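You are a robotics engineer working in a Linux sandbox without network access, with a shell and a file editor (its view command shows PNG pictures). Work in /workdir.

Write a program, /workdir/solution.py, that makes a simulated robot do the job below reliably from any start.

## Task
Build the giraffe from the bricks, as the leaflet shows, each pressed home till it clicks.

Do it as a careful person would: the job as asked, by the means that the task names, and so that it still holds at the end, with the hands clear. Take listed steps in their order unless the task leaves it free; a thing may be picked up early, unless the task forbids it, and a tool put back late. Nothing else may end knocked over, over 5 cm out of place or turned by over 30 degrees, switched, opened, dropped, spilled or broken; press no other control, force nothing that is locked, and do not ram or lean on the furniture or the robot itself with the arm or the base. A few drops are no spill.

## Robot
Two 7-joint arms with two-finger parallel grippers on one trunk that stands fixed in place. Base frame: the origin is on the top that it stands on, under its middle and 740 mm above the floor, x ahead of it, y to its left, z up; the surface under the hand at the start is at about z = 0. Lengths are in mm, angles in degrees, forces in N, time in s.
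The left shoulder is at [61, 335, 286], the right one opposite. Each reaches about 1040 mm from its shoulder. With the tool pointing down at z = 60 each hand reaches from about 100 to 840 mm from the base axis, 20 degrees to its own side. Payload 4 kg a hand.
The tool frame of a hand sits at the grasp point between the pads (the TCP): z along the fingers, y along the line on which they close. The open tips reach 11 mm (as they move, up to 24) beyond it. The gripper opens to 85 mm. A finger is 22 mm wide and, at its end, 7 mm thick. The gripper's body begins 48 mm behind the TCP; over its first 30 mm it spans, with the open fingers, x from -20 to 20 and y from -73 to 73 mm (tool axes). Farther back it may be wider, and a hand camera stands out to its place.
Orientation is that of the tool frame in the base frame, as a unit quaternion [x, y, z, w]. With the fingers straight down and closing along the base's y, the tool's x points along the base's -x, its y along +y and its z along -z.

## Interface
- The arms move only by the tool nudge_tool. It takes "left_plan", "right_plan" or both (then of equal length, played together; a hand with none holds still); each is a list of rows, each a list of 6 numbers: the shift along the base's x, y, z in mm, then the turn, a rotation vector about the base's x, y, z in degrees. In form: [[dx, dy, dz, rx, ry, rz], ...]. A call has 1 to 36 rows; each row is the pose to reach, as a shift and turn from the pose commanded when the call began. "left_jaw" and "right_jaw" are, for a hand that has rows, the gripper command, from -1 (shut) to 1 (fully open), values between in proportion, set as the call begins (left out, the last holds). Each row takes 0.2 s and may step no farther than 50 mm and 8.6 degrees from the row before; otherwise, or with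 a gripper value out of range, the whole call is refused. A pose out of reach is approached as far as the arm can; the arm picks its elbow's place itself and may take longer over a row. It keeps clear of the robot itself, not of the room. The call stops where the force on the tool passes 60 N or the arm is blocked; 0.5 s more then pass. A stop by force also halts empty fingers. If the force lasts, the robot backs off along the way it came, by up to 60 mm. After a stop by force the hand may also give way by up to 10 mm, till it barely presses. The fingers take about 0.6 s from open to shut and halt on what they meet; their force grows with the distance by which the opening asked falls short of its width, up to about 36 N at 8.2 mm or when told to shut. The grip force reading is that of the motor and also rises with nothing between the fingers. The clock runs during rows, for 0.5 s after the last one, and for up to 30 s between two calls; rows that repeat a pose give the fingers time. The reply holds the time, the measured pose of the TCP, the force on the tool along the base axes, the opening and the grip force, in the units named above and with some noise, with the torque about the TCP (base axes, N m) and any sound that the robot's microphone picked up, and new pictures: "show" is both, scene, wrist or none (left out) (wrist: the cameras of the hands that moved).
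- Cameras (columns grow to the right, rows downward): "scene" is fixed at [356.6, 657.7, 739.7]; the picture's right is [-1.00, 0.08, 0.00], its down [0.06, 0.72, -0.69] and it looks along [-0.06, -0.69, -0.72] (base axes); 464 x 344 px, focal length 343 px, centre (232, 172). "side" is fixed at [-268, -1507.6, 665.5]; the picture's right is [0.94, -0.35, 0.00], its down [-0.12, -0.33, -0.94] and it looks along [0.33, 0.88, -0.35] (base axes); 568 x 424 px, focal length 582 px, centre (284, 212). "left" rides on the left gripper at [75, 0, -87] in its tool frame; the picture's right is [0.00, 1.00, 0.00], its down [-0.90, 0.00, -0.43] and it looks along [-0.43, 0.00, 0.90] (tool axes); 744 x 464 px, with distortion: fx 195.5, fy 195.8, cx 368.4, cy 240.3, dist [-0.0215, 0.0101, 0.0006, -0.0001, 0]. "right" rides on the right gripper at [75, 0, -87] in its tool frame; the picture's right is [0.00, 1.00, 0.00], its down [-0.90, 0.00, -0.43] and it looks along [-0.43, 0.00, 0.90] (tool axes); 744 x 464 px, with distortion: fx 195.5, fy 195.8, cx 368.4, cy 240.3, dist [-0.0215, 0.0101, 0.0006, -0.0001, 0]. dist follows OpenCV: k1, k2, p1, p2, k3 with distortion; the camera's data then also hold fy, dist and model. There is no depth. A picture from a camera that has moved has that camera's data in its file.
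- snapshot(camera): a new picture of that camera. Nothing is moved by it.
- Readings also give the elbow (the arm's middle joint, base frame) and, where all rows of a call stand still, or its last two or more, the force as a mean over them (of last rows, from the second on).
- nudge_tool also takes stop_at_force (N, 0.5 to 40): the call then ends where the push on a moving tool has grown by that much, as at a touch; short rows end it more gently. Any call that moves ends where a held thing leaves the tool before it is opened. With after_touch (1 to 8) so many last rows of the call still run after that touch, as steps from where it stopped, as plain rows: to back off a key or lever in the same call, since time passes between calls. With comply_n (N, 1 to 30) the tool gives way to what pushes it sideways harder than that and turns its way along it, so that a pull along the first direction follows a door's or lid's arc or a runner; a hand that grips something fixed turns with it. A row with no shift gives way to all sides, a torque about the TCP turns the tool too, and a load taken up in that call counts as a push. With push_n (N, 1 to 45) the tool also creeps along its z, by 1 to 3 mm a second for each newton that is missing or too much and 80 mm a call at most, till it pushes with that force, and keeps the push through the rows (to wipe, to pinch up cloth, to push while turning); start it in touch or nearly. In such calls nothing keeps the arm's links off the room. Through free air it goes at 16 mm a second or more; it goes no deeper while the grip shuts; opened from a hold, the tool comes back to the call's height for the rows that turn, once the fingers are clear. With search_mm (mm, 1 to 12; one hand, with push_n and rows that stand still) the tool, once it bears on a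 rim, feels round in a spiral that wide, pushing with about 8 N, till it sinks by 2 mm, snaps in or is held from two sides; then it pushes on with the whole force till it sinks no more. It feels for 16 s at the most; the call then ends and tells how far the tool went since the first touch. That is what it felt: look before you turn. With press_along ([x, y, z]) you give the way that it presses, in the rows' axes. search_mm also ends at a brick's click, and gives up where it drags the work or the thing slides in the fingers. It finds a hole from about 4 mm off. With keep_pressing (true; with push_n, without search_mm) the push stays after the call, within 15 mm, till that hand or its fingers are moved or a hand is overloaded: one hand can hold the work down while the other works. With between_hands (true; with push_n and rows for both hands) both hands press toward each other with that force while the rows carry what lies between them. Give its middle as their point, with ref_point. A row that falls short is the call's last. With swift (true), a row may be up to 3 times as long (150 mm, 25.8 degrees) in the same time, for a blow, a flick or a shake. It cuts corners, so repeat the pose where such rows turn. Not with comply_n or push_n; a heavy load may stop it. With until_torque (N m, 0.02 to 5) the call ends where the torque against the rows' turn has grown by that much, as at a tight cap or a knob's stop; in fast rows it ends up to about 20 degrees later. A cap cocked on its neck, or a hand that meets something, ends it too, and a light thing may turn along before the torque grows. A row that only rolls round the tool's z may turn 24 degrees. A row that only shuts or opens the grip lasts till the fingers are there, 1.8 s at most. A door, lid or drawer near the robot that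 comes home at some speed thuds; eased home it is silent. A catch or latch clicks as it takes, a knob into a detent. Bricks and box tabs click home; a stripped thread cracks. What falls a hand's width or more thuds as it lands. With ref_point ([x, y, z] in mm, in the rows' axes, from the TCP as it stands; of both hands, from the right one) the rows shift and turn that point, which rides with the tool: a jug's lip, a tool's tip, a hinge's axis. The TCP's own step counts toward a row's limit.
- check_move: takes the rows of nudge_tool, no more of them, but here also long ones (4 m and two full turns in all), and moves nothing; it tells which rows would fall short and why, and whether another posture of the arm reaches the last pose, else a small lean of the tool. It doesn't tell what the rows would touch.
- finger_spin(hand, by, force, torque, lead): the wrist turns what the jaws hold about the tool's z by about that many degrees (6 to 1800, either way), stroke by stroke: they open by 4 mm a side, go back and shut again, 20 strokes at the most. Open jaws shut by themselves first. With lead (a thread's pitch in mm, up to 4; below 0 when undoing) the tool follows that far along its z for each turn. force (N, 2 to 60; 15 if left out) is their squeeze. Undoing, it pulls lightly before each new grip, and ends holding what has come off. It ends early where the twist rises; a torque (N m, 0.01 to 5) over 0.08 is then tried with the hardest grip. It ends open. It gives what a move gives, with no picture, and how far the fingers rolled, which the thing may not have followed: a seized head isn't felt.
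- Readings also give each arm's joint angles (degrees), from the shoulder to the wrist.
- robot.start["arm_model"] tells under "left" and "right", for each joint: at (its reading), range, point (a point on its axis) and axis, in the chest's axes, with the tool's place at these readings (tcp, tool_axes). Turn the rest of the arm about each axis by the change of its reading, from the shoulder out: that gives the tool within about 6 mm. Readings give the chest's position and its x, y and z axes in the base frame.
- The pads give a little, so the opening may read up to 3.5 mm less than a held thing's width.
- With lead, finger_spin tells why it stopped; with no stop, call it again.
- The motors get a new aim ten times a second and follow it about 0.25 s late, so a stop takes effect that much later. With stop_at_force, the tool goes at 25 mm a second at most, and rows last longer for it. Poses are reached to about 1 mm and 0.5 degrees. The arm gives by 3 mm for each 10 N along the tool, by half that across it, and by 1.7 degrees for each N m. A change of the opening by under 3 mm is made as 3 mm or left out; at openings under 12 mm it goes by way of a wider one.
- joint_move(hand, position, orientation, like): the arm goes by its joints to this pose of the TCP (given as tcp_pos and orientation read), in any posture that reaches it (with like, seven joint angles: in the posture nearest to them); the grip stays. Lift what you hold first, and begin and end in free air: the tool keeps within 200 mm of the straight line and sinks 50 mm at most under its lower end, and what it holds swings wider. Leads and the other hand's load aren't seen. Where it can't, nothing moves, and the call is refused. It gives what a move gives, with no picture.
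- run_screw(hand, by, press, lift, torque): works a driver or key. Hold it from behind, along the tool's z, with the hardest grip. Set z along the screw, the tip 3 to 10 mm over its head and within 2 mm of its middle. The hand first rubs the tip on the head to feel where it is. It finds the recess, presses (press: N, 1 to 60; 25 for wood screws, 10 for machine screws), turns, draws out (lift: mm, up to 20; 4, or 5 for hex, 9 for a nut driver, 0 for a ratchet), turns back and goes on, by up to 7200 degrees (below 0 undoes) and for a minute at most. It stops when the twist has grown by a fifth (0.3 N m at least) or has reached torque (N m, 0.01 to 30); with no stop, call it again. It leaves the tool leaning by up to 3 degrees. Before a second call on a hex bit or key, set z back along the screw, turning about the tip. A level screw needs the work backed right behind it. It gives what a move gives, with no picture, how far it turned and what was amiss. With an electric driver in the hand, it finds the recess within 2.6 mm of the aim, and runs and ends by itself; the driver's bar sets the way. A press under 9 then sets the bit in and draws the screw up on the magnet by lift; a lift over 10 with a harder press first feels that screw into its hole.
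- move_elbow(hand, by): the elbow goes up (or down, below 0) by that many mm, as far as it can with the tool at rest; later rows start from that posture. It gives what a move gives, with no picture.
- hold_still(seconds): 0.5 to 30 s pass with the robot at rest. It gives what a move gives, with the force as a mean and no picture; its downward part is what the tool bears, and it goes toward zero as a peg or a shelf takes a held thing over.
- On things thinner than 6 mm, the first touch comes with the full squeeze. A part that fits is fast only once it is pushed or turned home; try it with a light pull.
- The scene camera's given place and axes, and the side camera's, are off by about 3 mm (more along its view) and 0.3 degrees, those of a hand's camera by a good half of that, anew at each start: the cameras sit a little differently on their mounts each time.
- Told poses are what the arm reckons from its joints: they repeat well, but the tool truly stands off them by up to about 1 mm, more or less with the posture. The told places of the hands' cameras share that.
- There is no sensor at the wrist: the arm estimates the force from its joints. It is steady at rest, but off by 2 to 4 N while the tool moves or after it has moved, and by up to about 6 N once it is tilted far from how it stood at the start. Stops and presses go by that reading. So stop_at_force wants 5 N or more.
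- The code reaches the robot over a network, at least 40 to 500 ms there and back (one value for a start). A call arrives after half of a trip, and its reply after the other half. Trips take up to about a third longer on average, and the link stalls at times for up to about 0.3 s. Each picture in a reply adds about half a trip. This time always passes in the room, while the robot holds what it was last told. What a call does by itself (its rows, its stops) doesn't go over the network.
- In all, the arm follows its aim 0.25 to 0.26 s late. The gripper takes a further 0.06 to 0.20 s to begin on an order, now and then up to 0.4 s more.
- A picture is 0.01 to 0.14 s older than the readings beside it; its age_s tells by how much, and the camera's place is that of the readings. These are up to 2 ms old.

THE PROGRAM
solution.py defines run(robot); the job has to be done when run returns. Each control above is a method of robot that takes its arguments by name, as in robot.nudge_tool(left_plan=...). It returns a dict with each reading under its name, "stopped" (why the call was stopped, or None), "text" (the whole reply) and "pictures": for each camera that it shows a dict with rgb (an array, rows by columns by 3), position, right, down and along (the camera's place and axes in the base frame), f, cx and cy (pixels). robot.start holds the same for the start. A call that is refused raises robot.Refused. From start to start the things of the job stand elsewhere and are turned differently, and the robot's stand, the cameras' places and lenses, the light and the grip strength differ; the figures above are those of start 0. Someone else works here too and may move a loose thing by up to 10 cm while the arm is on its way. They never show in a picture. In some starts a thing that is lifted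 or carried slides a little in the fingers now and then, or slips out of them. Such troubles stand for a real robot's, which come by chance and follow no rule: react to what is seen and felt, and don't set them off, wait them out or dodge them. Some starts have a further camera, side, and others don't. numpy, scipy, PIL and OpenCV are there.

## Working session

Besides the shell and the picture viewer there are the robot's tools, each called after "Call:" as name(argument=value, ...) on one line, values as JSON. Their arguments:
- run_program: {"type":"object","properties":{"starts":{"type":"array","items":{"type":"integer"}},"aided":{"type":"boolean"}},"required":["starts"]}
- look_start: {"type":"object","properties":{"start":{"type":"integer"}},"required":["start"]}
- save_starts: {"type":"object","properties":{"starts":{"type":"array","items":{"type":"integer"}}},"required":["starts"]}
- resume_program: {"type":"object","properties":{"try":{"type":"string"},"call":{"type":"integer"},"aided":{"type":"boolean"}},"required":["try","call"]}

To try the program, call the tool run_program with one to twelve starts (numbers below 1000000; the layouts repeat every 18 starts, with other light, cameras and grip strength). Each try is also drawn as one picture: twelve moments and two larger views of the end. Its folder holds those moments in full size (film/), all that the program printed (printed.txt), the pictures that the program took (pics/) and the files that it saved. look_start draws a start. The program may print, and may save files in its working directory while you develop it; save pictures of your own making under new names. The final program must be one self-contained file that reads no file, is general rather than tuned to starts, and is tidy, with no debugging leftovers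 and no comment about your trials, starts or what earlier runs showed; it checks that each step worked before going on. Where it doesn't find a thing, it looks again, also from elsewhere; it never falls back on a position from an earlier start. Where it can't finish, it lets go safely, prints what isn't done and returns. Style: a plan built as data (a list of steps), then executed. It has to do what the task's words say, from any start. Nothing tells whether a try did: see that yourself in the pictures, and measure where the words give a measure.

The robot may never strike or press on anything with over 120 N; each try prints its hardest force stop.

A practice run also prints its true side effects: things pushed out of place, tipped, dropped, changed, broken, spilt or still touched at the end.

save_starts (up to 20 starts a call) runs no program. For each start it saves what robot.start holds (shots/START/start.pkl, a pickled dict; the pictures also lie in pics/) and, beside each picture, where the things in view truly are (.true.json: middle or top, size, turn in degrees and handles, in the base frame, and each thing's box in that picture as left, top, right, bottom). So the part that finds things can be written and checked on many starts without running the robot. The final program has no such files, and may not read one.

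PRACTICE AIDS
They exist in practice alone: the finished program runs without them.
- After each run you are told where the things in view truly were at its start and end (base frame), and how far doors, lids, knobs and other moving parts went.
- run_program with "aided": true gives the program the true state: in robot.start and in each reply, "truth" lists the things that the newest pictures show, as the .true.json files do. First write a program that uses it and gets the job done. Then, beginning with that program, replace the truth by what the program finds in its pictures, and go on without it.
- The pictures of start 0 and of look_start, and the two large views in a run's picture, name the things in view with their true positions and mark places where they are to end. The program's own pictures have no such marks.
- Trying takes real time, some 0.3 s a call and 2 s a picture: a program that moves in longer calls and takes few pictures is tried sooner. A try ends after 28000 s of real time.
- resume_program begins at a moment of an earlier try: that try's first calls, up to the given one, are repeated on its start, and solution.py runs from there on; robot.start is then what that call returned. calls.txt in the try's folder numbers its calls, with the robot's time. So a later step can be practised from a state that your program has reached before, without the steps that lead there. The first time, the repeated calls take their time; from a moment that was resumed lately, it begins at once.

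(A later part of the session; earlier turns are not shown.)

```bash
cd /workdir; ls; ls parts dev runs; wc -l parts/*.py dev/*.py; cat parts/00_head.py parts/05_plan.py parts/10_geom.py
```

```text
dev
parts
pics
runs
shots
solution.py
start0
view
dev:
_all.py
aided1.py
aided2.py
leaf.pkl
lib.py
load.py
mont.py
plot.py
t1.py
t2.py
t3.py
t4.py
t5.py
t6.py
t7.py
t8.py
truth.py
vis.py

parts:
00_head.py
05_plan.py
10_geom.py
20_kin.py
30_view.py
35_leaflet.py
40_model.py
60_arm.py

runs:
002_start0
003_start0
004_start0
005_start0
006_start0
   14 parts/00_head.py
   70 parts/05_plan.py
   84 parts/10_geom.py
  186 parts/20_kin.py
  102 parts/30_view.py
   46 parts/35_leaflet.py
  190 parts/40_model.py
   72 parts/60_arm.py
  764 dev/_all.py
  101 dev/aided1.py
   52 dev/aided2.py
   25 dev/lib.py
   10 dev/load.py
    8 dev/mont.py
   25 dev/plot.py
   25 dev/t1.py
   27 dev/t2.py
   37 dev/t3.py
   32 dev/t4.py
   16 dev/t5.py
    8 dev/t6.py
   27 dev/t7.py
   51 dev/t8.py
    8 dev/truth.py
   15 dev/vis.py
 1995 total
"""Build the leaflet's giraffe on the base plate.

The job is the list PLAN. For each brick in it the robot looks, picks the brick up, lines it up
with the studs by the hand camera, presses it home and checks the seat.
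Lengths are in mm, angles in degrees, forces in N.
"""
import itertools
from dataclasses import dataclass, field, replace
from functools import cached_property, lru_cache

import cv2
import numpy as np
from scipy.spatial.transform import Rotation

# ---------------------------------------------------------------------------------------------
# The plan
# ---------------------------------------------------------------------------------------------

STUD_PITCH, STUD_HEIGHT, BRICK_HEIGHT, PLATE_HEIGHT = 16.0, 4.3, 19.2, 6.4


@dataclass(frozen=True)
class Shape:
    name: str
    length: int                 # studs along its x
    width: int = 2
    height: float = BRICK_HEIGHT
    sloped: bool = False        # the slope runs down toward +x

    @property
    def size(self):
        return np.array([self.length * STUD_PITCH - 0.2, self.width * STUD_PITCH - 0.2, self.height])

    @property
    def same_turns(self):
        """Turns about z that leave the shape as it is."""
        return (0,) if self.sloped else (0, 90, 180, 270) if self.length == self.width else (0, 180)


SQUARE = Shape('2x2 brick', 2)
SLOPE = Shape('sloped brick', 2, sloped=True)
FOUR = Shape('2x4 brick', 4)
SIX = Shape('2x6 brick', 6)
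PLATE = Shape('base plate', 12, 6, PLATE_HEIGHT)


@dataclass(frozen=True)
class Step:
    """One brick on the plate's two middle rows. The plate's x points the way the giraffe looks."""
    panel: int
    colour: str
    shape: Shape
    along: int          # its middle, in studs from the plate's middle
    level: int
    yaw: int = 0
    hold_at: int = 0    # where to hold and press it, in studs from its own middle

    def __str__(self):
        return f'leaflet step {self.panel}, {self.colour} {self.shape.name}'

    @property
    def seat(self):
        return Pose.flat(self.along * STUD_PITCH, 0, PLATE_HEIGHT + self.level * BRICK_HEIGHT, self.yaw)


PLAN = [
    Step(2, 'brown', SQUARE, along=-4, level=0),
    Step(2, 'brown', SQUARE, along=0, level=0),
    Step(2, 'lime', SQUARE, along=4, level=0),
    Step(3, 'yellow', SQUARE, along=-4, level=1),
    Step(3, 'yellow', SQUARE, along=0, level=1),
    Step(3, 'lime', SLOPE, along=4, level=1),
    Step(4, 'yellow', SIX, along=-2, level=2),
    Step(5, 'orange', SQUARE, along=-2, level=3),
    Step(5, 'yellow', SLOPE, along=-4, level=3, yaw=180),
    Step(5, 'yellow', SQUARE, along=0, level=3),
    Step(6, 'orange', SQUARE, along=0, level=4),
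    Step(7, 'yellow', SQUARE, along=0, level=5),
    Step(8, 'orange', SQUARE, along=0, level=6),
    Step(9, 'yellow', FOUR, along=1, level=7, hold_at=-1),
    Step(10, 'brown', SLOPE, along=0, level=8),
]


# ---------------------------------------------------------------------------------------------
# Geometry
# ---------------------------------------------------------------------------------------------

UP = np.array([0.0, 0.0, 1.0])


def unit(v):
    v = np.asarray(v, float)
    return v / np.maximum(np.linalg.norm(v, axis=-1, keepdims=True), 1e-9)


def turn(axis, degrees):
    """Rotation matrix about the x, y or z axis."""
    return Rotation.from_euler(axis, degrees, degrees=True).as_matrix()


def rotvec(matrix):
    return Rotation.from_matrix(matrix).as_rotvec(degrees=True)


@dataclass(frozen=True, eq=False)
class Pose:
    """A rigid placement: position p and rotation matrix R."""
    p: np.ndarray
    R: np.ndarray

    @staticmethod
    def flat(x, y, z=0.0, yaw=0.0):
        return Pose(np.array([x, y, z], float), turn('z', yaw))

    def __matmul__(self, other):
        return Pose(self.p + self.R @ other.p, self.R @ other.R)

    def inverse(self):
        return Pose(-self.R.T @ self.p, self.R.T)

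    def apply(self, points):
        return np.asarray(points, float) @ self.R.T + self.p

    def shifted(self, by):
        return Pose(self.p + by, self.R)

    def towards(self, other, share):
        step = Rotation.from_rotvec(share * rotvec(other.R @ self.R.T), degrees=True).as_matrix()
        return Pose(self.p + share * (other.p - self.p), step @ self.R)

    @property
    def yaw(self):
        return float(np.degrees(np.arctan2(self.R[1, 0], self.R[0, 0])))


def tool_down(yaw, pitch=0.0):
    """Fingers down; the hand looks along yaw and its fingers lean that way by pitch."""
    return turn('z', yaw) @ turn('y', 180.0 - pitch)


def gap(a, b):
    """Distance between two places on the table."""
    return float(np.hypot(a[0] - b[0], a[1] - b[1]))


@dataclass(eq=False)
class Box:
    pose: Pose
    half: np.ndarray

    def distance(self, points):
        over = np.abs((points - self.pose.p) @ self.pose.R) - self.half
        return np.linalg.norm(np.maximum(over, 0), axis=-1) + np.minimum(over.max(-1), 0)


@dataclass(eq=False)
class Capsule:
    a: np.ndarray
    b: np.ndarray
    radius: float

    def distance(self, points):
        axis, offset = np.subtract(self.b, self.a), points - self.a
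        share = np.clip((offset * axis).sum(-1) / (axis * axis).sum(-1), 0, 1)
        return np.linalg.norm(offset - share[..., None] * axis, axis=-1) - self.radius
```

```bash
cd /workdir; cat parts/20_kin.py parts/30_view.py
```

```text
# ---------------------------------------------------------------------------------------------
# The robot's body: kinematics, clearance, routes
# ---------------------------------------------------------------------------------------------

TRUNK = [Capsule((0, 0, -20), (0, 0, 15), 52), Capsule((0, 0, 0), (0, 0, 100), 38),
         Box(Pose.flat(-25, 0, 103), np.array([100, 30, 18])),
         Capsule((-5, 0, 115), (-145, 0, 660), 22), Capsule((-140, 0, 660), (-90, 0, 850), 75)]

# Balls (x, y, z, radius) in the tool frame that cover the hand behind the fingers.
HAND_BALLS = np.array(
    [(0, 0, z, 42) for z in range(-280, -119, 32)]
    + [(0, 0, -100, 36), (0, -18, -72, 26), (0, 18, -72, 26), (-43, 0, -96, 22), (-43, 0, -116, 22),
       (55, 0, -116, 14), (82, -9, -100, 21), (82, 9, -100, 21),
       (58, -30, -156, 24), (58, 0, -156, 24), (58, 30, -156, 24)], float)
JOINT_MARGIN = np.array([6, 6, 6, 4, 6, 5, 5])


def tip_reach(opening):
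    """How far the finger tips stand beyond the TCP; they swing on a link as they close."""
    return float(np.sqrt(57.0 ** 2 - (opening / 2 - 5) ** 2) - 32.5)


def finger_balls(opening):
    y, z = opening / 2, tip_reach(opening)
    one = ([(x, y + 3.5, z - 4, 4.5) for x in (-7.5, 0, 7.5)]
           + [(x, y + 4, z - back, 6) for x in (-6, 6) for back in (13, 23, 33)]
           + [(x, y + 14, z - 46, 14) for x in (-6, 6)]
           + [(0, y / 2 + 32, z - 64, 21), (0, y / 2 + 28, -72, 21)])
    return np.array(one + [(x, -y, z, r) for x, y, z, r in one], float)


class Chain:
    """Kinematics of one arm, for many postures at once."""

    def __init__(self, model, chest):
        self.at = np.array(model['at'])
        self.low, self.high = np.array(model['range']).T + np.outer([1, -1], JOINT_MARGIN)
        self.points = chest.apply(model['point'])
        self.axes = unit(model['axis']) @ chest.R.T
        self.tool = chest @ Pose(np.array(model['tcp']),
                                 Rotation.from_matrix(np.array(model['tool_axes']).T).as_matrix())
        self.foot = self.points[0] * [1, 1, 0]
        self.column = Capsule(self.foot, self.foot + UP * self.points[1, 2], 50)

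    def forward(self, q):
        """Joint places, joint axes, TCP places and tool rotations of the postures q."""
        angles = np.radians(np.atleast_2d(q) - self.at)
        count = len(angles)
        rot, shift = np.tile(np.eye(3), (count, 1, 1)), np.zeros((count, 3))
        points, axes = np.empty((2, count, 7, 3))
        for i, (point, axis) in enumerate(zip(self.points, self.axes)):
            points[:, i], axes[:, i] = rot @ point + shift, rot @ axis
            cross, angle = np.cross(np.eye(3), axis), angles[:, i, None, None]
            rot = rot @ (np.eye(3) + np.sin(angle) * cross + (1 - np.cos(angle)) * (cross @ cross))
            shift = points[:, i] - rot @ point
        return points, axes, rot @ self.tool.p + shift, rot @ self.tool.R

    def pose(self, q):
        _, _, place, rot = self.forward(q)
        return Pose(place[0], rot[0])

    def solve(self, places, rots, seeds, keep_swivel=False, rounds=40):
        """Postures near the seeds that reach the poses, and which of them do."""
        q, lever = np.array(seeds, float), 250.0
        for _ in range(rounds):
            points, axes, place, rot = self.forward(q)
            twist = Rotation.from_matrix(rots @ rot.transpose(0, 2, 1)).as_rotvec()
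            error = np.hstack([places - place, lever * twist])
            reached = np.linalg.norm(error, axis=1) < 0.3
            if reached.all():
                break
            jac = np.concatenate([np.cross(axes, place[:, None] - points), lever * axes], 2)
            if keep_swivel:
                jac[:, 2] = 0
            normal = jac.transpose(0, 2, 1) @ jac + 50 * np.eye(6)
            step = np.degrees(jac @ np.linalg.solve(normal, error[..., None]))[..., 0]
            q += step / np.maximum(1, np.abs(step).max(1, keepdims=True) / 20)
            q[:, 3] = np.clip(q[:, 3], self.low[3], self.high[3])
            if keep_swivel:
                q = (q + 180) % 360 - 180
        return q, reached & ((q >= self.low) & (q <= self.high)).all(1)

    def postures(self, pose):
        """The elbow-up postures that reach a pose, the plainest first."""
        wrist = pose.apply(self.tool.inverse().apply(self.points[5]))
        span = np.linalg.norm(wrist - self.points[1])
        if not 235 < span < 740:
            return []
        heading = np.degrees(np.arctan2(*(wrist - self.foot)[1::-1])) * self.axes[0, 2]
        seeds = np.array([(heading, span / 12, swivel, 200 - span / 4.2, 0, bend, 0)
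                          for swivel in (0, 25, -25) for bend in (45, -45)])
        _, axes, _, rot = self.forward(seeds)
        side = rot[:, :, 1]
        seeds[:, 6] = np.degrees(np.arctan2((np.cross(side, pose.R[:, 1]) * axes[:, 6]).sum(1),
                                            side @ pose.R[:, 1]))
        q, good = self.solve(pose.p, pose.R, seeds, keep_swivel=True)
        found = []
        for one in sorted(q[good], key=self.strain):
            if all(np.abs(one - other).max() > 5 for other in found):
                found.append(one)
        return found

    def strain(self, q):
        """How awkward a posture is: twisted, or near the ends of its joints."""
        room = np.minimum(q - self.low, self.high - q)
        return abs(q[2]) / 25 + abs(q[4]) / 60 + (np.maximum(0, 1 - room / 14) ** 2).sum() * 3

    def follow(self, q, poses):
        """Postures along a short way of the tool, or None where a joint runs out."""
        way, good = self.solve(np.array([pose.p for pose in poses]),
                               np.array([pose.R for pose in poses]), [q] * len(poses), rounds=15)
        return way if good.all() else None

    def capsules(self, q):
        """The arm as an obstacle to the other one."""
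        (points,), _, (place,), (rot,) = self.forward(q)
        return [self.column, Capsule(points[1], points[3], 62), Capsule(points[3], points[5], 55),
                Capsule(points[5], place - 140 * rot[:, 2], 50),
                Capsule(place - 120 * rot[:, 2], place - 60 * rot[:, 2], 105)]

    def clearance(self, q, tool_balls, obstacles):
        """For each posture, the free space round the arm and round each of the tool's balls."""
        points, _, place, rot = self.forward(q)
        shares = np.linspace(0, 1, 7)[:, None]
        upper = points[:, None, 1] + shares[2:] * (points[:, None, 3] - points[:, None, 1])
        fore = points[:, None, 3] + shares[1:] * (points[:, None, 5] - points[:, None, 3])
        hand = place[:, None] + tool_balls[:, :3] @ rot.transpose(0, 2, 1)
        centres = np.concatenate([upper, fore, hand], 1)
        radii = np.r_[[60] * 5, [52] * 6, tool_balls[:, 3]]
        free = centres[..., 2].copy()
        for obstacle in obstacles:
            free = np.minimum(free, obstacle.distance(centres))
        own = np.minimum(self.column.distance(hand),
                         Capsule(points[:, None, 1], points[:, None, 3], 55).distance(hand))
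        free[:, 11:] = np.minimum(free[:, 11:], own)
        return free - radii

    def route(self, start, goal, tool_balls, obstacles, rng):
        """Waypoints of a free way through joint space, or None."""
        ends = self.clearance(np.array([start, goal]), tool_balls, obstacles)
        needed = np.minimum(ends.min(0) - 3, 25)

        def line(a, b):
            return np.linspace(a, b, int(np.abs(a - b).max() / 2) + 3)

        def free(a, b):
            return all((self.clearance(q, tool_balls, obstacles) >= needed).all()
                       for q in (line(a, b)[::6], line(a, b)))

        def near(q):
            spread = rng.uniform(0.2, 1.5) * np.array([25, 25, 8, 25, 15, 25, 30])
            lean_back = np.array([0, -0.6, 0, 0, 0, 0, 0])
            return np.clip(q + spread * (rng.normal(size=7) + lean_back), self.low, self.high)

        def length(way):
            return np.abs(np.diff(way, axis=0)).max(1).sum()

        if free(start, goal):
            return [goal]
        ways, outs, ins = [], [], []
        for attempt in range(400):
            via = near(start + rng.uniform() * (goal - start))
            leaves, arrives = free(start, via), free(via, goal)
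            if leaves and arrives:
                ways.append([start, via, goal])
            elif leaves:
                outs.append(via)
                ways += [[start, via, other, goal] for other in ins[-4:] if free(via, other)]
            elif arrives:
                ins.append(via)
                ways += [[start, other, via, goal] for other in outs[-4:] if free(other, via)]
            if len(ways) >= 8 or (ways and attempt > 60):
                break
        return min(ways, key=length)[1:] if ways else None

    def split(self, start, goal):
        """Cut a joint move into pieces along which the tool stays near a straight line."""
        _, _, places, _ = self.forward(np.linspace(start, goal, 15))
        stray = Capsule(places[0], places[-1] + 1e-3, 0).distance(places).max()
        sink = min(places[0, 2], places[-1, 2]) - places[:, 2].min()
        if stray < 150 and sink < 35:
            return [goal]
        middle = (start + goal) / 2
        return self.split(start, middle) + self.split(middle, goal)


# ---------------------------------------------------------------------------------------------
# Pictures
# ---------------------------------------------------------------------------------------------

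def ramp(x, low, high):
    return np.clip((x - low) / (high - low), 0, 1)


def sample(image, pixels):
    """Bilinear values of an image at pixel places of any shape; zero outside."""
    flat = np.asarray(pixels, np.float32).reshape(-1, 2)
    count = len(flat)
    grid = np.resize(flat, (count // 512 + 1, 512, 2))
    values = cv2.remap(image, grid, None, cv2.INTER_LINEAR, borderMode=cv2.BORDER_CONSTANT)
    return values.reshape(-1, *image.shape[2:])[:count].reshape(pixels.shape[:-1] + image.shape[2:])


class View:
    """One picture with its camera."""

    def __init__(self, picture):
        self.rgb = np.asarray(picture['rgb'], np.float32)
        axes = np.array([picture['right'], picture['down'], picture['along']]).T
        self.pose = Pose(np.array(picture['position'], float),
                         Rotation.from_matrix(axes).as_matrix())
        self.focal = np.array([picture['f'], picture.get('fy', picture['f'])])
        self.centre = np.array([picture['cx'], picture['cy']]) - 0.5
        self.dist = np.array(picture.get('dist', np.zeros(5)), float)
        self.size = np.array(self.rgb.shape[1::-1])

    def project(self, points):
        local = (points - self.pose.p) @ self.pose.R
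        depth = np.maximum(local[..., 2], 1e-3)
        x, y = np.clip(local[..., 0] / depth, -4, 4), np.clip(local[..., 1] / depth, -4, 4)
        k1, k2, p1, p2, k3 = self.dist
        r2 = x * x + y * y
        radial = 1 + r2 * (k1 + r2 * (k2 + r2 * k3))
        bent = np.stack([x * radial + 2 * p1 * x * y + p2 * (r2 + 2 * x * x),
                         y * radial + 2 * p2 * x * y + p1 * (r2 + 2 * y * y)], -1)
        return bent * self.focal + self.centre

    def meet(self, pixels, height):
        """Where the rays of these pixels meet the level plane at that height."""
        bent = (np.asarray(pixels, float).reshape(-1, 1, 2) - self.centre) / self.focal
        straight = cv2.undistortPoints(bent, np.eye(3), self.dist)[:, 0]
        rays = np.c_[straight, np.ones(len(straight))] @ self.pose.R.T
        return self.pose.p + rays * (height - self.pose.p[2]) / np.minimum(rays[:, 2:], -1e-3)

    @cached_property
    def colours(self):
        """For each colour, how well each pixel fits it (0 to 1), judged against the table's wood."""
        red, green, blue = cv2.split(np.log(cv2.GaussianBlur(self.rgb, (0, 0), 0.8) + 6))
        warm, deep = red - green, green - blue
        wood = (warm > 0.08) & (warm < 0.5) & (deep > 0.15) & (deep < 0.9) & (red > 4.2) & (red < 5.54)
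        wood = wood if wood.any() else ~wood
        warm, deep, light = (plane - np.median(plane[wood]) for plane in (warm, deep, red))
        rust = cv2.GaussianBlur(warm - 0.42 * deep, (0, 0), 0.8)
        lime = ramp(-warm, 0.12, 0.25) * ramp(deep + 0.4 * warm, 0.1, 0.35)
        return {
            'yellow': ramp(deep, 0.25, 0.6) * ramp(warm, -0.2, -0.08) * ramp(-warm, -0.38, -0.26)
            * ramp(light, -1.0, -0.7),
            'orange': ramp(warm, 0.26, 0.38) * ramp(deep, 0.25, 0.6) * ramp(light, -0.85, -0.55),
            'brown': ramp(rust, 0.05, 0.13) * ramp(-light, 0.1, 0.4) * ramp(-deep, -0.9, -0.6)
            * ramp(deep, -0.4, -0.25),
            'lime': lime,
            'green': ramp(-warm, 0.35, 0.55) * (1 - lime),
            'paper': ramp(-deep, 0.15, 0.27) * ramp(light, -0.5, -0.2) * ramp(warm, -0.5, -0.35),
            'wood': ramp(-np.abs(rust), -0.12, -0.06) * ramp(-np.abs(deep), -0.25, -0.15)
            * ramp(light, -1.2, -0.9)}

    @cached_property
    def slopes(self):
        """The colour picture's derivatives along its columns and rows: 2 x 3 planes."""
        smooth = cv2.GaussianBlur(self.rgb, (0, 0), 0.6)
        return [cv2.Scharr(smooth, cv2.CV_32F, *order, scale=1 / 32) for order in ((1, 0), (0, 1))]

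    @cached_property
    def grain(self):
        """The direction of edges as (cos, sin) of the doubled angle, long where they are clear."""
        dx, dy = self.slopes
        xx, yy, xy = (dx * dx).sum(2), (dy * dy).sum(2), (dx * dy).sum(2)
        floor = (2.0 + 0.02 * cv2.GaussianBlur(self.rgb.max(2), (0, 0), 2)) ** 2
        scale = floor + cv2.GaussianBlur(xx + yy, (0, 0), 1.2) / 2 + (xx + yy) / 2
        return cv2.GaussianBlur(np.dstack([(xx - yy) / scale, 2 * xy / scale]), (0, 0), 0.6)


def search(score, best, stages):
    """Climb to the best parameters on ever finer grids; a stage is (steps, steps to each side)."""
    for steps, counts in stages:
        grid = np.array(list(itertools.product(*(range(-n, n + 1) for n in counts))))
        tried = best + grid * steps
        scores = score(tried)
        best = tried[scores.argmax()]
    return best, float(scores.max())


def spread_flat(points, params):
    """The points, turned about z and shifted along the table by each row (x, y, yaw)."""
    rots = Rotation.from_euler('z', params[:, 2], degrees=True).as_matrix()
    return points @ rots.transpose(0, 2, 1) + (params * [1, 1, 0])[:, None]
```

```bash
cd /workdir; cat parts/35_leaflet.py parts/40_model.py parts/60_arm.py
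```

```text
# ---------------------------------------------------------------------------------------------
# The leaflet's stand, which the arms have to keep off
# ---------------------------------------------------------------------------------------------

SHEET_WIDTH, SHEET_HEIGHT, SHEET_SLANT = 420.0, 297.0, 60.0


def on_sheet(sideways, upward):
    """Points of the sheet in the stand's frame (middle of the lower edge, x into the stand)."""
    side, up = np.array(list(itertools.product(sideways, upward)), float).T
    return np.c_[up * np.cos(np.radians(SHEET_SLANT)), side, up * np.sin(np.radians(SHEET_SLANT))]


def find_leaflet(views):
    """The stand's pose: white sheet, wood before and beside it, green plan in its last panel."""
    marks = [(on_sheet(np.linspace(-203, 203, 8), (8, 70, 130, 210, 285)), {'paper': 1, 'wood': -1}),
             (on_sheet(np.linspace(-200, 200, 9), (0,)) - [12, 0, 0], {'paper': -2, 'wood': 1}),
             (on_sheet((-222, 222), (15, 50, 90, 140)), {'paper': -0.7, 'wood': 1}),
             (on_sheet((-175, -150, -125), (30, 60)), {'green': 2})]
    layers = [(view, points, sum(weight * view.colours[name] for name, weight in weights.items()))
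              for view in views for points, weights in marks]

    def score(params):
        return sum(sample(image, view.project(spread_flat(points, params))).sum(1)
                   for view, points, image in layers)

    guesses = []
    for yaw in range(-125, 126, 10):
        grid = np.array(list(itertools.product(range(150, 1001, 25), range(-650, 651, 25), [yaw])))
        scores = score(grid)
        guesses += [(scores[i], grid[i]) for i in scores.argsort()[-2:]]
    guesses.sort(key=lambda guess: -guess[0])
    stages = [((10, 10, 3), (3, 3, 3)), ((3, 3, 1), (3, 3, 3))]
    (x, y, yaw), best = max((search(score, guess, stages) for _, guess in guesses[:8]),
                            key=lambda found: found[1])
    return Pose.flat(x, y, 0, yaw) if best > 30 else None


def leaflet_obstacles(stand):
    """The sheet, its prop and whatever stands behind them."""
    sheet = Pose(on_sheet([0], [SHEET_HEIGHT / 2])[0], turn('y', -SHEET_SLANT))
    return [Box(stand @ sheet, np.array([SHEET_HEIGHT / 2 + 8, SHEET_WIDTH / 2 + 8, 7])),
            Box(stand @ Pose.flat(140, 0, 50), np.array([75, SHEET_WIDTH / 2 + 8, 60])),
            Box(stand @ Pose.flat(480, 0, 500), np.array([250, 700, 800]))]


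# ---------------------------------------------------------------------------------------------
# Fitting the edges of a known shape to a picture
# ---------------------------------------------------------------------------------------------

STUD_RADIUS, BORE_RADIUS, TUBE_RADIUS, WALL, SLOPE_LIP = 4.7, 2.8, 6.0, 2.0, 6.0
FACES = 10


@dataclass(eq=False)
class Model:
    """Points on edges with their directions, and the convex solids that may hide them."""
    points: np.ndarray
    tangents: np.ndarray
    solids: np.ndarray      # solid, face, (normal, distance from the origin)

    def at(self, pose):
        normals = self.solids[..., :3] @ pose.R.T
        solids = np.dstack([normals, self.solids[..., 3] + normals @ pose.p])
        return Model(pose.apply(self.points), self.tangents @ pose.R.T, solids)

    def only(self, keep):
        return Model(self.points[keep], self.tangents[keep], self.solids)

    @staticmethod
    def join(models):
        return Model(*(np.concatenate([getattr(model, name) for model in models])
                       for name in ('points', 'tangents', 'solids')))


NO_SOLIDS = np.zeros((0, FACES, 4))


def solid(normals, corners, shrink=0.0):
    """The convex hull of the corners, given the normals of its faces."""
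    normals = np.resize(unit(normals), (FACES, 3))
    return np.c_[normals, (normals @ np.transpose(corners)).max(1) - shrink]


def box_solid(low, high, pose=Pose.flat(0, 0)):
    corners = pose.apply(list(itertools.product(*zip(low, high))))
    return solid(np.vstack([pose.R.T, -pose.R.T]), corners)


def hidden(points, eye, solids):
    """Which points have one of the solids between them and the eye."""
    blocked = np.zeros(len(points), bool)
    for faces in solids:
        outside = points @ faces[:, :3].T - faces[:, 3]
        rate = (eye - points) @ faces[:, :3].T + 1e-9
        crossing = -outside / rate
        blocked |= (np.where(rate < 0, crossing, 0).max(1).clip(0)
                    < np.where(rate > 0, crossing, 1).min(1).clip(None, 1))
    return blocked


@lru_cache
def corners_of(shape):
    """The corners of the brick's body: its side profile at both sides."""
    x, y, z = shape.size * [0.5, 0.5, 1]
    front = [(x, SLOPE_LIP), (0, z)] if shape.sloped else [(x, z)]
    return np.array([[(a, side, b) for a, b in [(-x, 0), (x, 0), *front, (-x, z)]] for side in (-y, y)])


@lru_cache
def studs_of(shape):
    """The middles of the studs' feet."""
    xs, ys = ((np.arange(n) - (n - 1) / 2) * STUD_PITCH for n in (shape.length, shape.width))
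    return np.array([(x, y, shape.height) for x in xs for y in ys if x < 0 or not shape.sloped])


@lru_cache
def model_of(shape):
    points, tangents = [], []

    def line(a, b):
        count = max(int(np.linalg.norm(b - a) / 2), 2)
        points.append(a + np.outer((np.arange(count) + 0.5) / count, b - a))
        tangents.append(np.tile(unit(b - a), (count, 1)))

    def ring(centre, radius, count):
        angle = (np.arange(count) + 0.5) * 2 * np.pi / count
        points.append(centre + radius * np.c_[np.cos(angle), np.sin(angle), 0 * angle])
        tangents.append(np.c_[-np.sin(angle), np.cos(angle), 0 * angle])
        return points[-1]

    near, far = corners_of(shape)
    for a, b in [*zip(near, far), *zip(near, np.roll(near, 1, 0)), *zip(far, np.roll(far, 1, 0))]:
        line(a, b)
    normals = np.cross(np.roll(near, -1, 0) - near, [0, 1, 0])
    solids = [solid([*-normals, (0, 1, 0), (0, -1, 0)], [*near, *far], shrink=0.15)]
    octagon = [turn('z', 45 * i)[0] for i in range(8)] + [UP, -UP]
    for foot in studs_of(shape):
        top = foot + STUD_HEIGHT * UP
        ring(top, BORE_RADIUS, 12)
        rims = [*ring(top, STUD_RADIUS, 12), *ring(foot, STUD_RADIUS, 8)]
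        solids.append(solid(octagon, rims, shrink=0.3))
    rim = np.array([(-1, -1, 0), (1, -1, 0), (1, 1, 0), (-1, 1, 0)]) * (shape.size / 2 - WALL)
    for a, b in zip(rim, np.roll(rim, 1, 0)):
        line(a, b)
    for x in (np.arange(shape.length - 1) - (shape.length - 2) / 2) * STUD_PITCH:
        ring([x, 0, 0], TUBE_RADIUS, 16)
    return Model(np.vstack(points), np.vstack(tangents), np.array(solids))


def hand_solids(tool, opening):
    """The parts of the gripper that its own camera sees."""
    y, tip = opening / 2, tip_reach(opening)
    parts = [((-12, y - 0.4, tip - 40), (12, y + 9, tip + 1)), ((-14, y - 1, tip - 60), (15, y + 16, tip - 24)),
             ((-21, y / 2 + 4, -90), (21, y / 2 + 56, tip - 42))]
    parts += [((x0, -y1, z0), (x1, -y0, z1)) for (x0, y0, z0), (x1, y1, z1) in parts]
    parts.append(((-30, -50, -130), (24, 50, -55)))
    return np.array([box_solid(low, high, tool) for low, high in parts])


def visible(view, model, pose, others):
    """The part of a model that the camera sees when it stands at that pose."""
    world = pose.apply(model.points)
    pixels = view.project(world)
    keep = ((pixels > 3) & (pixels < view.size - 4)).all(1)
    keep[keep] = ~hidden(world[keep], view.pose.p, others)
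    keep[keep] = ~hidden(model.points[keep], pose.inverse().apply(view.pose.p), model.solids)
    return model.only(keep)


def edge_pixels(view, model, pose):
    """The model's edge points in the picture, and the normals of the edges there."""
    pixels = view.project(pose.apply(model.points))
    along = unit(view.project(pose.apply(model.points + 0.1 * model.tangents)) - pixels)
    return pixels, along[:, ::-1] * [1, -1]


def agreement(view, pixels, normals):
    """How well the picture's edges run along the expected ones, point by point (-1 to 1)."""
    doubled = np.c_[normals[:, 0] ** 2 - normals[:, 1] ** 2, 2 * normals[:, 0] * normals[:, 1]]
    return (sample(view.grain, pixels) * doubled).sum(-1)


def twisted(pose, frame, twist):
    """A pose shifted and turned about its own origin by a twist given in the frame's axes."""
    spin = Rotation.from_rotvec(frame @ twist[3:], degrees=True).as_matrix()
    return Pose(pose.p + frame @ twist[:3], spin @ pose.R)


def refine(view, model, guess, play, others, frame=np.eye(3), reaches=(2.0, 1.5, 1.2, 1.0, 1.0)):
    """Draw a model onto the nearest edges. Play is the leeway of the guess: 3 shifts, 3 turns.

    Gives the pose and the mean agreement of the edges there.
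    """
    seen = visible(view, model, guess, others)
    if len(seen.points) < 20:
        return guess, 0.0
    twist, stiffness = np.zeros(6), np.diag(1 / np.square(play))
    for reach in reaches:
        pixels, normals = edge_pixels(view, seen, twisted(guess, frame, twist))
        offsets = np.linspace(-reach, reach, 17)
        probes = pixels[:, None] + offsets[:, None] * normals[:, None]
        dx, dy = (sample(plane, probes) for plane in view.slopes)
        nx, ny = normals[:, 0, None, None], normals[:, 1, None, None]
        strength = (np.linalg.norm(dx * nx + dy * ny, axis=2)
                    - 0.5 * np.linalg.norm(dx * ny - dy * nx, axis=2)).clip(0)
        peak = strength.argmax(1)
        top = strength.max(1)
        near_top = (strength - 0.8 * top[:, None]).clip(0) + 1e-9
        miss = (near_top * offsets).sum(1) / near_top.sum(1)
        weight = (top ** 2 / (top ** 2 + 5.0 ** 2) * (peak > 0) * (peak < len(offsets) - 1)
                  / (1 + (miss / (0.45 * reach)) ** 2))
        jac = np.stack([((view.project(twisted(guess, frame, twist + 0.01 * axis).apply(seen.points))
                          - pixels) * normals).sum(1) / 0.01 for axis in np.eye(6)], 1)
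        weighted = jac.T * weight / 0.6 ** 2
        twist = twist + np.linalg.solve(weighted @ jac + stiffness, weighted @ miss - stiffness @ twist)
    pose = twisted(guess, frame, twist)
    return pose, float(agreement(view, *edge_pixels(view, seen, pose)).mean())


def slide(view, model, guess, others, steps, counts, frame=np.eye(3)):
    """The shift of a model, on a grid along the frame's axes, at which its edges agree best."""
    seen = visible(view, model, guess, others)
    if len(seen.points) < 20:
        return guess, -1.0
    seen = seen.only(slice(None, None, len(seen.points) // 400 + 1))
    normals = edge_pixels(view, seen, guess)[1]
    world = guess.apply(seen.points)

    def score(shifts):
        return agreement(view, view.project(world + (shifts @ frame.T)[:, None]), normals).mean(1)

    shift, best = search(score, np.zeros(3), [(steps, counts)])
    return guess.shifted(frame @ shift), best


# ---------------------------------------------------------------------------------------------
# Commands to the arms
# ---------------------------------------------------------------------------------------------

FULL_OPENING = 85.0
PARKED = np.array([0, -10, 0, 50, 0, 60, 0], float)


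class Trouble(Exception):
    """A part of the job did not go as meant."""


class Link:
    """The robot and its latest readings."""

    def __init__(self, robot):
        self.robot, self.readings = robot, robot.start

    def call(self, control, **arguments):
        try:
            self.readings = getattr(self.robot, control)(**arguments)
        except self.robot.Refused as refusal:
            raise Trouble(f'{control} was refused: {refusal}') from refusal
        return self.readings


class Arm:
    def __init__(self, link, side):
        start = link.robot.start
        chest = Pose(np.array(start['chest position']), np.array(start['chest axes']).T)
        self.link, self.side = link, side
        self.chain = Chain(start['arm_model'][side], chest)

    def read(self, name):
        return np.array(self.link.readings[f'{self.side}_{name}'], float)

    @property
    def q(self):
        return self.read('joint angles')

    @property
    def pose(self):
        return Pose(self.read('tcp_pos'), Rotation.from_quat(self.read('orientation')).as_matrix())

    @property
    def opening(self):
        return float(self.read('grip_width'))

    def move(self, *targets, opening=None, rest=0, stride=20.0, **options):
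        """Take the tool along straight lines through the targets, then rest for some rows."""
        here = self.pose
        way = [here]
        for target in targets:
            last = way[-1]
            count = max(np.linalg.norm(target.p - last.p) / stride,
                        np.linalg.norm(rotvec(target.R @ last.R.T)) / 7, 1)
            way += [last.towards(target, share) for share in np.linspace(0, 1, int(np.ceil(count)) + 1)[1:]]
        rows = [np.r_[pose.p - here.p, rotvec(pose.R @ here.R.T)].round(3).tolist()
                for pose in way[1:] + way[-1:] * rest]
        options[f'{self.side}_plan'] = rows
        if opening is not None:
            options[f'{self.side}_jaw'] = 2 * opening / FULL_OPENING - 1
        return self.link.call('nudge_tool', **options)

    def swing(self, q):
        """Go by the joints to a posture."""
        pose = self.chain.pose(q)
        return self.link.call('joint_move', hand=self.side, position=pose.p.tolist(),
                              orientation=Rotation.from_matrix(pose.R).as_quat().tolist(),
                              like=q.tolist())
```

```bash
cd /workdir; cat dev/load.py dev/mont.py dev/vis.py dev/truth.py dev/aided1.py dev/aided2.py
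```

```text
import glob,sys
def source(upto=99,extra=''):
    return ''.join(open(f).read() for f in sorted(glob.glob('/workdir/parts/*.py')) if int(f.split('/')[-1][:2])<=upto)+extra
def load(g,upto=99):
    src=source(upto)
    open('/workdir/dev/_all.py','w').write(src)
    import importlib
    m=importlib.import_module('_all')
    g.update({k:v for k,v in vars(m).items() if not k.startswith('__')})
    return m
import cv2,numpy as np,sys
def mont(ims,cols):
    h=max(i.shape[0] for i in ims);w=max(i.shape[1] for i in ims)
    rows=(len(ims)+cols-1)//cols
    o=np.zeros((rows*h,cols*w,3),np.uint8)
    for k,i in enumerate(ims):
        o[k//cols*h:k//cols*h+i.shape[0],k%cols*w:k%cols*w+i.shape[1]]=i
    return o
import cv2,numpy as np
def overlay(g,view,items,others,box=None,k=5,pad=8):
    pts=[]
    for m,p in items:
        s=g['visible'](view,m,p,others);pts.append(view.project(p.apply(s.points)))
    allp=np.vstack(pts)
    if box is None:
        if not len(allp): return np.zeros((10,10,3),'u1')
        lo=np.maximum(allp.min(0).astype(int)-pad,0);hi=allp.max(0).astype(int)+pad;box=(*lo,*hi)
    x0,y0,x1,y1=box
    im=cv2.resize(view.rgb[y0:y1,x0:x1,::-1].astype('u1'),None,fx=k,fy=k,interpolation=cv2.INTER_CUBIC)
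    for u in allp: cv2.circle(im,tuple((((u-[x0,y0]+.5)*k-.5)*16).astype(int).tolist()),14,(255,0,255),-1,cv2.LINE_AA,4)
    return im
def toolof(g,r,h):
    return g['Pose'](np.array(r[h+'_tcp_pos']),g['Rotation'].from_quat(r[h+'_orientation']).as_matrix()),r[h+'_grip_width']
import json,glob,numpy as np,pickle
def truth(st):
    T={}
    for f in glob.glob(f'/workdir/shots/{st}/pics/*.true.json'):
        for t in json.load(open(f))['things']:
            T[(t['name'],tuple(t['centre']))]=t
    return list(T.values())
def start(st): return pickle.load(open(f'/workdir/shots/{st}/start.pkl','rb'))
import pickle,time
def brief(r,h):
    lines=[l for l in r['text'].split('\n') if not l.startswith(('left_','right_','time:','chest','left joints','right joints'))]
    return f"t={r.get('time')} p={r.get(h+'_tcp_pos')} F={r.get(h+'_wrist_force')} Fm={r.get(h+'_mean force')} w={r.get(h+'_grip_width')} {lines}"
def run(robot):
    link=Link(robot);arms={h:Arm(link,h) for h in ('left','right')};rng=np.random.default_rng(0)
    stand=find_leaflet([View(p) for p in robot.start['pictures'].values()])
    fixed=TRUNK+leaflet_obstacles(stand)
    log=[];T=[];built=[]
    def upd(r):
        for t in r.get('truth',[]):
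            same=[o for o in T if o['name']==t['name']]
            near=[o for o in same if gap(o['centre'],t['centre'])<25 and abs(o['centre'][2]-t['centre'][2])<8]
            if near: near[0].update(t)
            elif 'plate' in t['name'] and same: same[0].update(t)
            elif t['centre'][2]<14: T.append(dict(t))
    upd(robot.start)
    def rec(tag,r,arm,**kw):
        print(tag,brief(r,arm.side))
        if r['pictures']: log.append((tag,arm.side,r,kw))
        return r
    def boxes(skip=None):
        o=[Box(Pose.flat(*t['centre'],t['yaw']),np.array(t['size'])/2) for t in T if t is not skip]
        return o+[Box(plate()@s.seat@Pose.flat(0,0,11.7),s.shape.size/2+[0,0,2.2]) for s in built]
    def plate():
        t=[t for t in T if 'plate' in t['name']][0];return Pose.flat(*t['centre'][:2],0,t['yaw'])
    other=lambda a:arms['left' if a.side=='right' else 'right']
    def travel(a,q,held=None,skip=None):
        o=other(a)
        if q is not PARKED and np.abs(o.q-PARKED).max()>25: travel(o,PARKED)
        balls=np.vstack([HAND_BALLS,finger_balls(a.opening)]+([held] if held is not None else []))
        t0=time.process_time()
        way=a.chain.route(a.q,q,balls,fixed+boxes(skip)+o.chain.capsules(o.q),rng)
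        if way is None: raise Trouble('no route')
        for w in way:
            for x in a.chain.split(a.q,w):
                t1=link.readings['time'];d=np.abs(x-a.q).max()
                r=a.swing(x)
                print('  swing',a.side,len(way),round(d),'dt',round(r['time']-t1,1),'err',(a.q-x).round(1),r['stopped'],'cpu',round(time.process_time()-t0,1))
    def reach(a,poses,opening,skip=None):
        o=other(a);obs=fixed+boxes(skip)+o.chain.capsules(PARKED);out=[]
        for q in a.chain.postures(poses[-1]):
            way=a.chain.follow(q,poses)
            if way is None: continue
            cl=a.chain.clearance(way,np.vstack([HAND_BALLS,finger_balls(opening)]),obs)
            if cl[:,:11+len(HAND_BALLS)].min()>6 and cl.min()>0: out.append((a.chain.strain(q)+a.chain.strain(way[0]),way[0]))
        return min(out,key=lambda x:x[0]) if out else None
    try:
        for x,y in [(150,150),(380,250),(150,-150),(380,-250)]:
            a=arms['left' if y<0 and x<200 or y>0 and x>200 else 'right']
            for z in (200,300):
                o=[r for r in (reach(a,[Pose(np.array([x+75*np.cos(np.radians(yw)),y+75*np.sin(np.radians(yw)),z]),tool_down(yw))],85) for yw in (0,30,-30)) if r]
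                if o:
                    travel(a,o[0][1]);upd(rec('survey',a.move(a.pose,show='wrist'),a));break
        for s in PLAN:
            name={'lime':'light green'}.get(s.colour,s.colour)+{SQUARE:' two-by-two brick',SLOPE:' two-by-two sloped brick',FOUR:' two-by-four brick',SIX:' two-by-six brick'}[s.shape]
            opts=[]
            for pitch in (0,10,-10,20,-20,30,-30):
              for t in T:
                if t['name']!=name: continue
                for k in s.shape.same_turns:
                  for flip in (0,180):
                    B=Pose.flat(*t['centre'][:2],0,t['yaw']+k);R=tool_down(flip,pitch)
                    tip=(7 if s.level==0 else 4.5)+11*abs(np.sin(np.radians(pitch)))
                    G=Pose(np.array([s.hold_at*16,0,tip+5*R[2,2]*-1])-R[:,2]*(tip_reach(32)-5),R)
                    for a in arms.values():
                        g=B@G;p=plate()@s.seat@G
                        r1=reach(a,[g.shifted(-55*unit(g.R[:,2]-UP)),g],46,t)
                        r2=r1 and reach(a,[p.shifted(45*UP-25*p.R[:,0]),p],42,t)
                        if r2: opts.append((r1[0]+r2[0]+np.abs(r1[1]-r2[1]).max()/100+gap(B.p,plate().p)/100,a,t,B,G,r1[1],r2[1]))
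              if opts: break
            _,a,t,B,G,q1,q2=min(opts,key=lambda x:x[0])
            print('==',s,a.side,t['centre'],'pitch',pitch)
            travel(a,q1)
            upd(rec('hover',a.move(a.pose,opening=46,rest=2,show='wrist'),a,step=PLAN.index(s),brick=(B.p,B.R)))
            g=B@G
            rec('down',a.move(g,rest=1,stride=15),a)
            rec('close',a.move(g,opening=0,rest=2),a)
            rec('lift',a.move(g.shifted(-55*unit(g.R[:,2]-UP))),a)
            T.remove(t)
            held=np.c_[G.inverse().apply([[x,0,10] for x in np.arange(-s.shape.length*8+16,s.shape.length*8-15,16)]),np.full(s.shape.length-1,20)]
            travel(a,q2,held)
            r=rec('over',a.move(a.pose,rest=1,show='wrist'),a,step=PLAN.index(s),grip=(G.p,G.R))
            upd(r)
            p=plate()@s.seat@G
            side=plate().R[:,0]*(2 if s.level==3 and s.along==0 else -2 if s.level==3 and s.along==-4 else 0)
            a.move(p.shifted(30*UP+side),p.shifted(9*UP+side),rest=1)
            rec('near',a.move(p.shifted(6.5*UP),rest=1,show='wrist'),a,step=PLAN.index(s),grip=(G.p,G.R))
            r=rec('push',a.move(a.pose,rest=5,push_n=40,press_along=[0,0,-1]),a)
            print('   dz',(a.pose.p-p.p).round(1))
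            if a.pose.p[2]-p.p[2]>1.2 or 'click' not in r['text']:
                a.move(a.pose.shifted(2*UP))
                r=rec('search',a.move(a.pose,rest=3,push_n=40,search_mm=3,press_along=[0,0,-1]),a)
                print('   dz',(a.pose.p-p.p).round(1))
            rec('open',a.move(a.pose,opening=42,rest=2),a)
            built.append(s)
            r=rec('up',a.move(a.pose.shifted(45*UP),rest=1,show='wrist'),a,step=PLAN.index(s));upd(r)
            print('   truth',[(x['centre'],x['yaw'],x['tilt']) for x in r['truth'] if x['centre'][2]>14 or 'plate' in x['name']][-1:],plate().p,plate().yaw)
        travel(a,PARKED)
    finally:
        pickle.dump((robot.start,log),open('out.pkl','wb'))
import pickle,time
np.set_printoptions(suppress=True,precision=2,linewidth=200)
def brief(r,h):
    lines=[l[:60] for l in r['text'].split('\n') if not l.startswith(('left_','right_','time:','chest','left joints','right joints'))]
    return f"F={r.get(h+'_mean force',r.get(h+'_wrist_force'))} T={r.get(h+'_torque')} {lines}"
def run(robot):
    link=Link(robot);a=Arm(link,'left');log=[]
    T=robot.start['truth']
    t=[t for t in T if 'plate' in t['name']][0];plate=Pose.flat(*t['centre'][:2],0,t['yaw'])
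    b=min([t for t in T if t['name'].endswith('two-by-two brick') and 'brown' not in t['name']],key=lambda t:gap(t['centre'],(380,100)))
    G=Pose(np.array([0,0,7+tip_reach(32)]),tool_down(0))
    yaw=min([b['yaw']+90*k for k in range(-4,4)],key=lambda y:abs(y+70))
    g=Pose.flat(*b['centre'][:2],0,yaw)@G
    r=a.move(g.shifted(55*UP),opening=46,stride=40,rest=2,show='both')
    b=min([t for t in r['truth'] if t['name']==b['name']],key=lambda t:gap(t['centre'],b['centre']))
    yaw=min([b['yaw']+90*k for k in range(-4,4)],key=lambda y:abs(y+70))
    g=Pose.flat(*b['centre'][:2],0,yaw)@G
    a.move(g.shifted(55*UP));a.move(g,rest=1);a.move(g,opening=0,rest=2);a.move(g.shifted(55*UP))
    if plate.yaw>0: plate=plate@Pose.flat(0,0,0,180)
    seat=Pose.flat(0,0,6.4);held=G.inverse()
    p=plate@seat@G
    a.move(p.shifted(45*UP))
    def look():
        nonlocal plate,held
        p=plate@seat@held.inverse()
        r=a.move(p.shifted(12*UP),rest=1,show='wrist');v=View(r['pictures']['left']);tool=a.pose
        log.append(r)
        hs=hand_solids(tool,a.opening);m=model_of(SQUARE)
        g,_=slide(v,m,tool@held,hs,(1,1,1),(4,3,5),tool.R)
        P,s1=refine(v,m,g,(5,3,3,.5,1,.5),hs,tool.R);held=tool.inverse()@P
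        hs=np.concatenate([hs,m.at(P).solids]);m=model_of(PLATE)
        g,_=slide(v,m,plate,hs,(1,1,1),(4,4,4))
        plate,s2=refine(v,m,g,(5,5,3,.5,.5,2),hs)
        print(' look held',held.p,rotvec(held.R@G.R),'plate',plate.p,rotvec(plate.R),round(s1,2),round(s2,2))
    for dx,dy,dyaw in [(0,0,0),(.5,0,0),(-.5,0,0),(1,0,0),(-1,0,0),(1.5,0,0),(-1.5,0,0),(0,.5,0),(0,-.5,0),(0,1,0),(0,-1,0),(0,1.5,0),(0,-1.5,0),(0,0,2),(0,0,-2),(0,0,4),(0,0,0)]:
        look()
        want=plate@seat@Pose.flat(dx,dy,0,dyaw)@held.inverse()
        want=Pose(want.p,tool_down(want.yaw+180))
        e=[]
        for h in (9.5,8,6.5,5.3):
            a.move(want.shifted(h*UP),rest=1);e.append(plate.R.T@(a.pose.p-want.p))
        print('offset',dx,dy,dyaw,'at',*e,round(a.pose.yaw-want.yaw,2))
        for dz in (-2.5,-2.5):
            r=robot.nudge_tool(left_plan=[[0,0,dz/2,0,0,0]]+[[0,0,dz,0,0,0]]*3);link.readings=r
            print('    ',plate.R.T@(a.pose.p-want.p),brief(r,'left'))
    for i in range(18):
        r=robot.nudge_tool(left_plan=[[0,0,-1,0,0,0]]*3);link.readings=r
        print('    ',plate.R.T@(a.pose.p-want.p),brief(r,'left'))
        if r['left_mean force'][2]>40: break
    print(r['truth'][:3])
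    pickle.dump(log,open('out.pkl','wb'))
    print(' '*3000)
```

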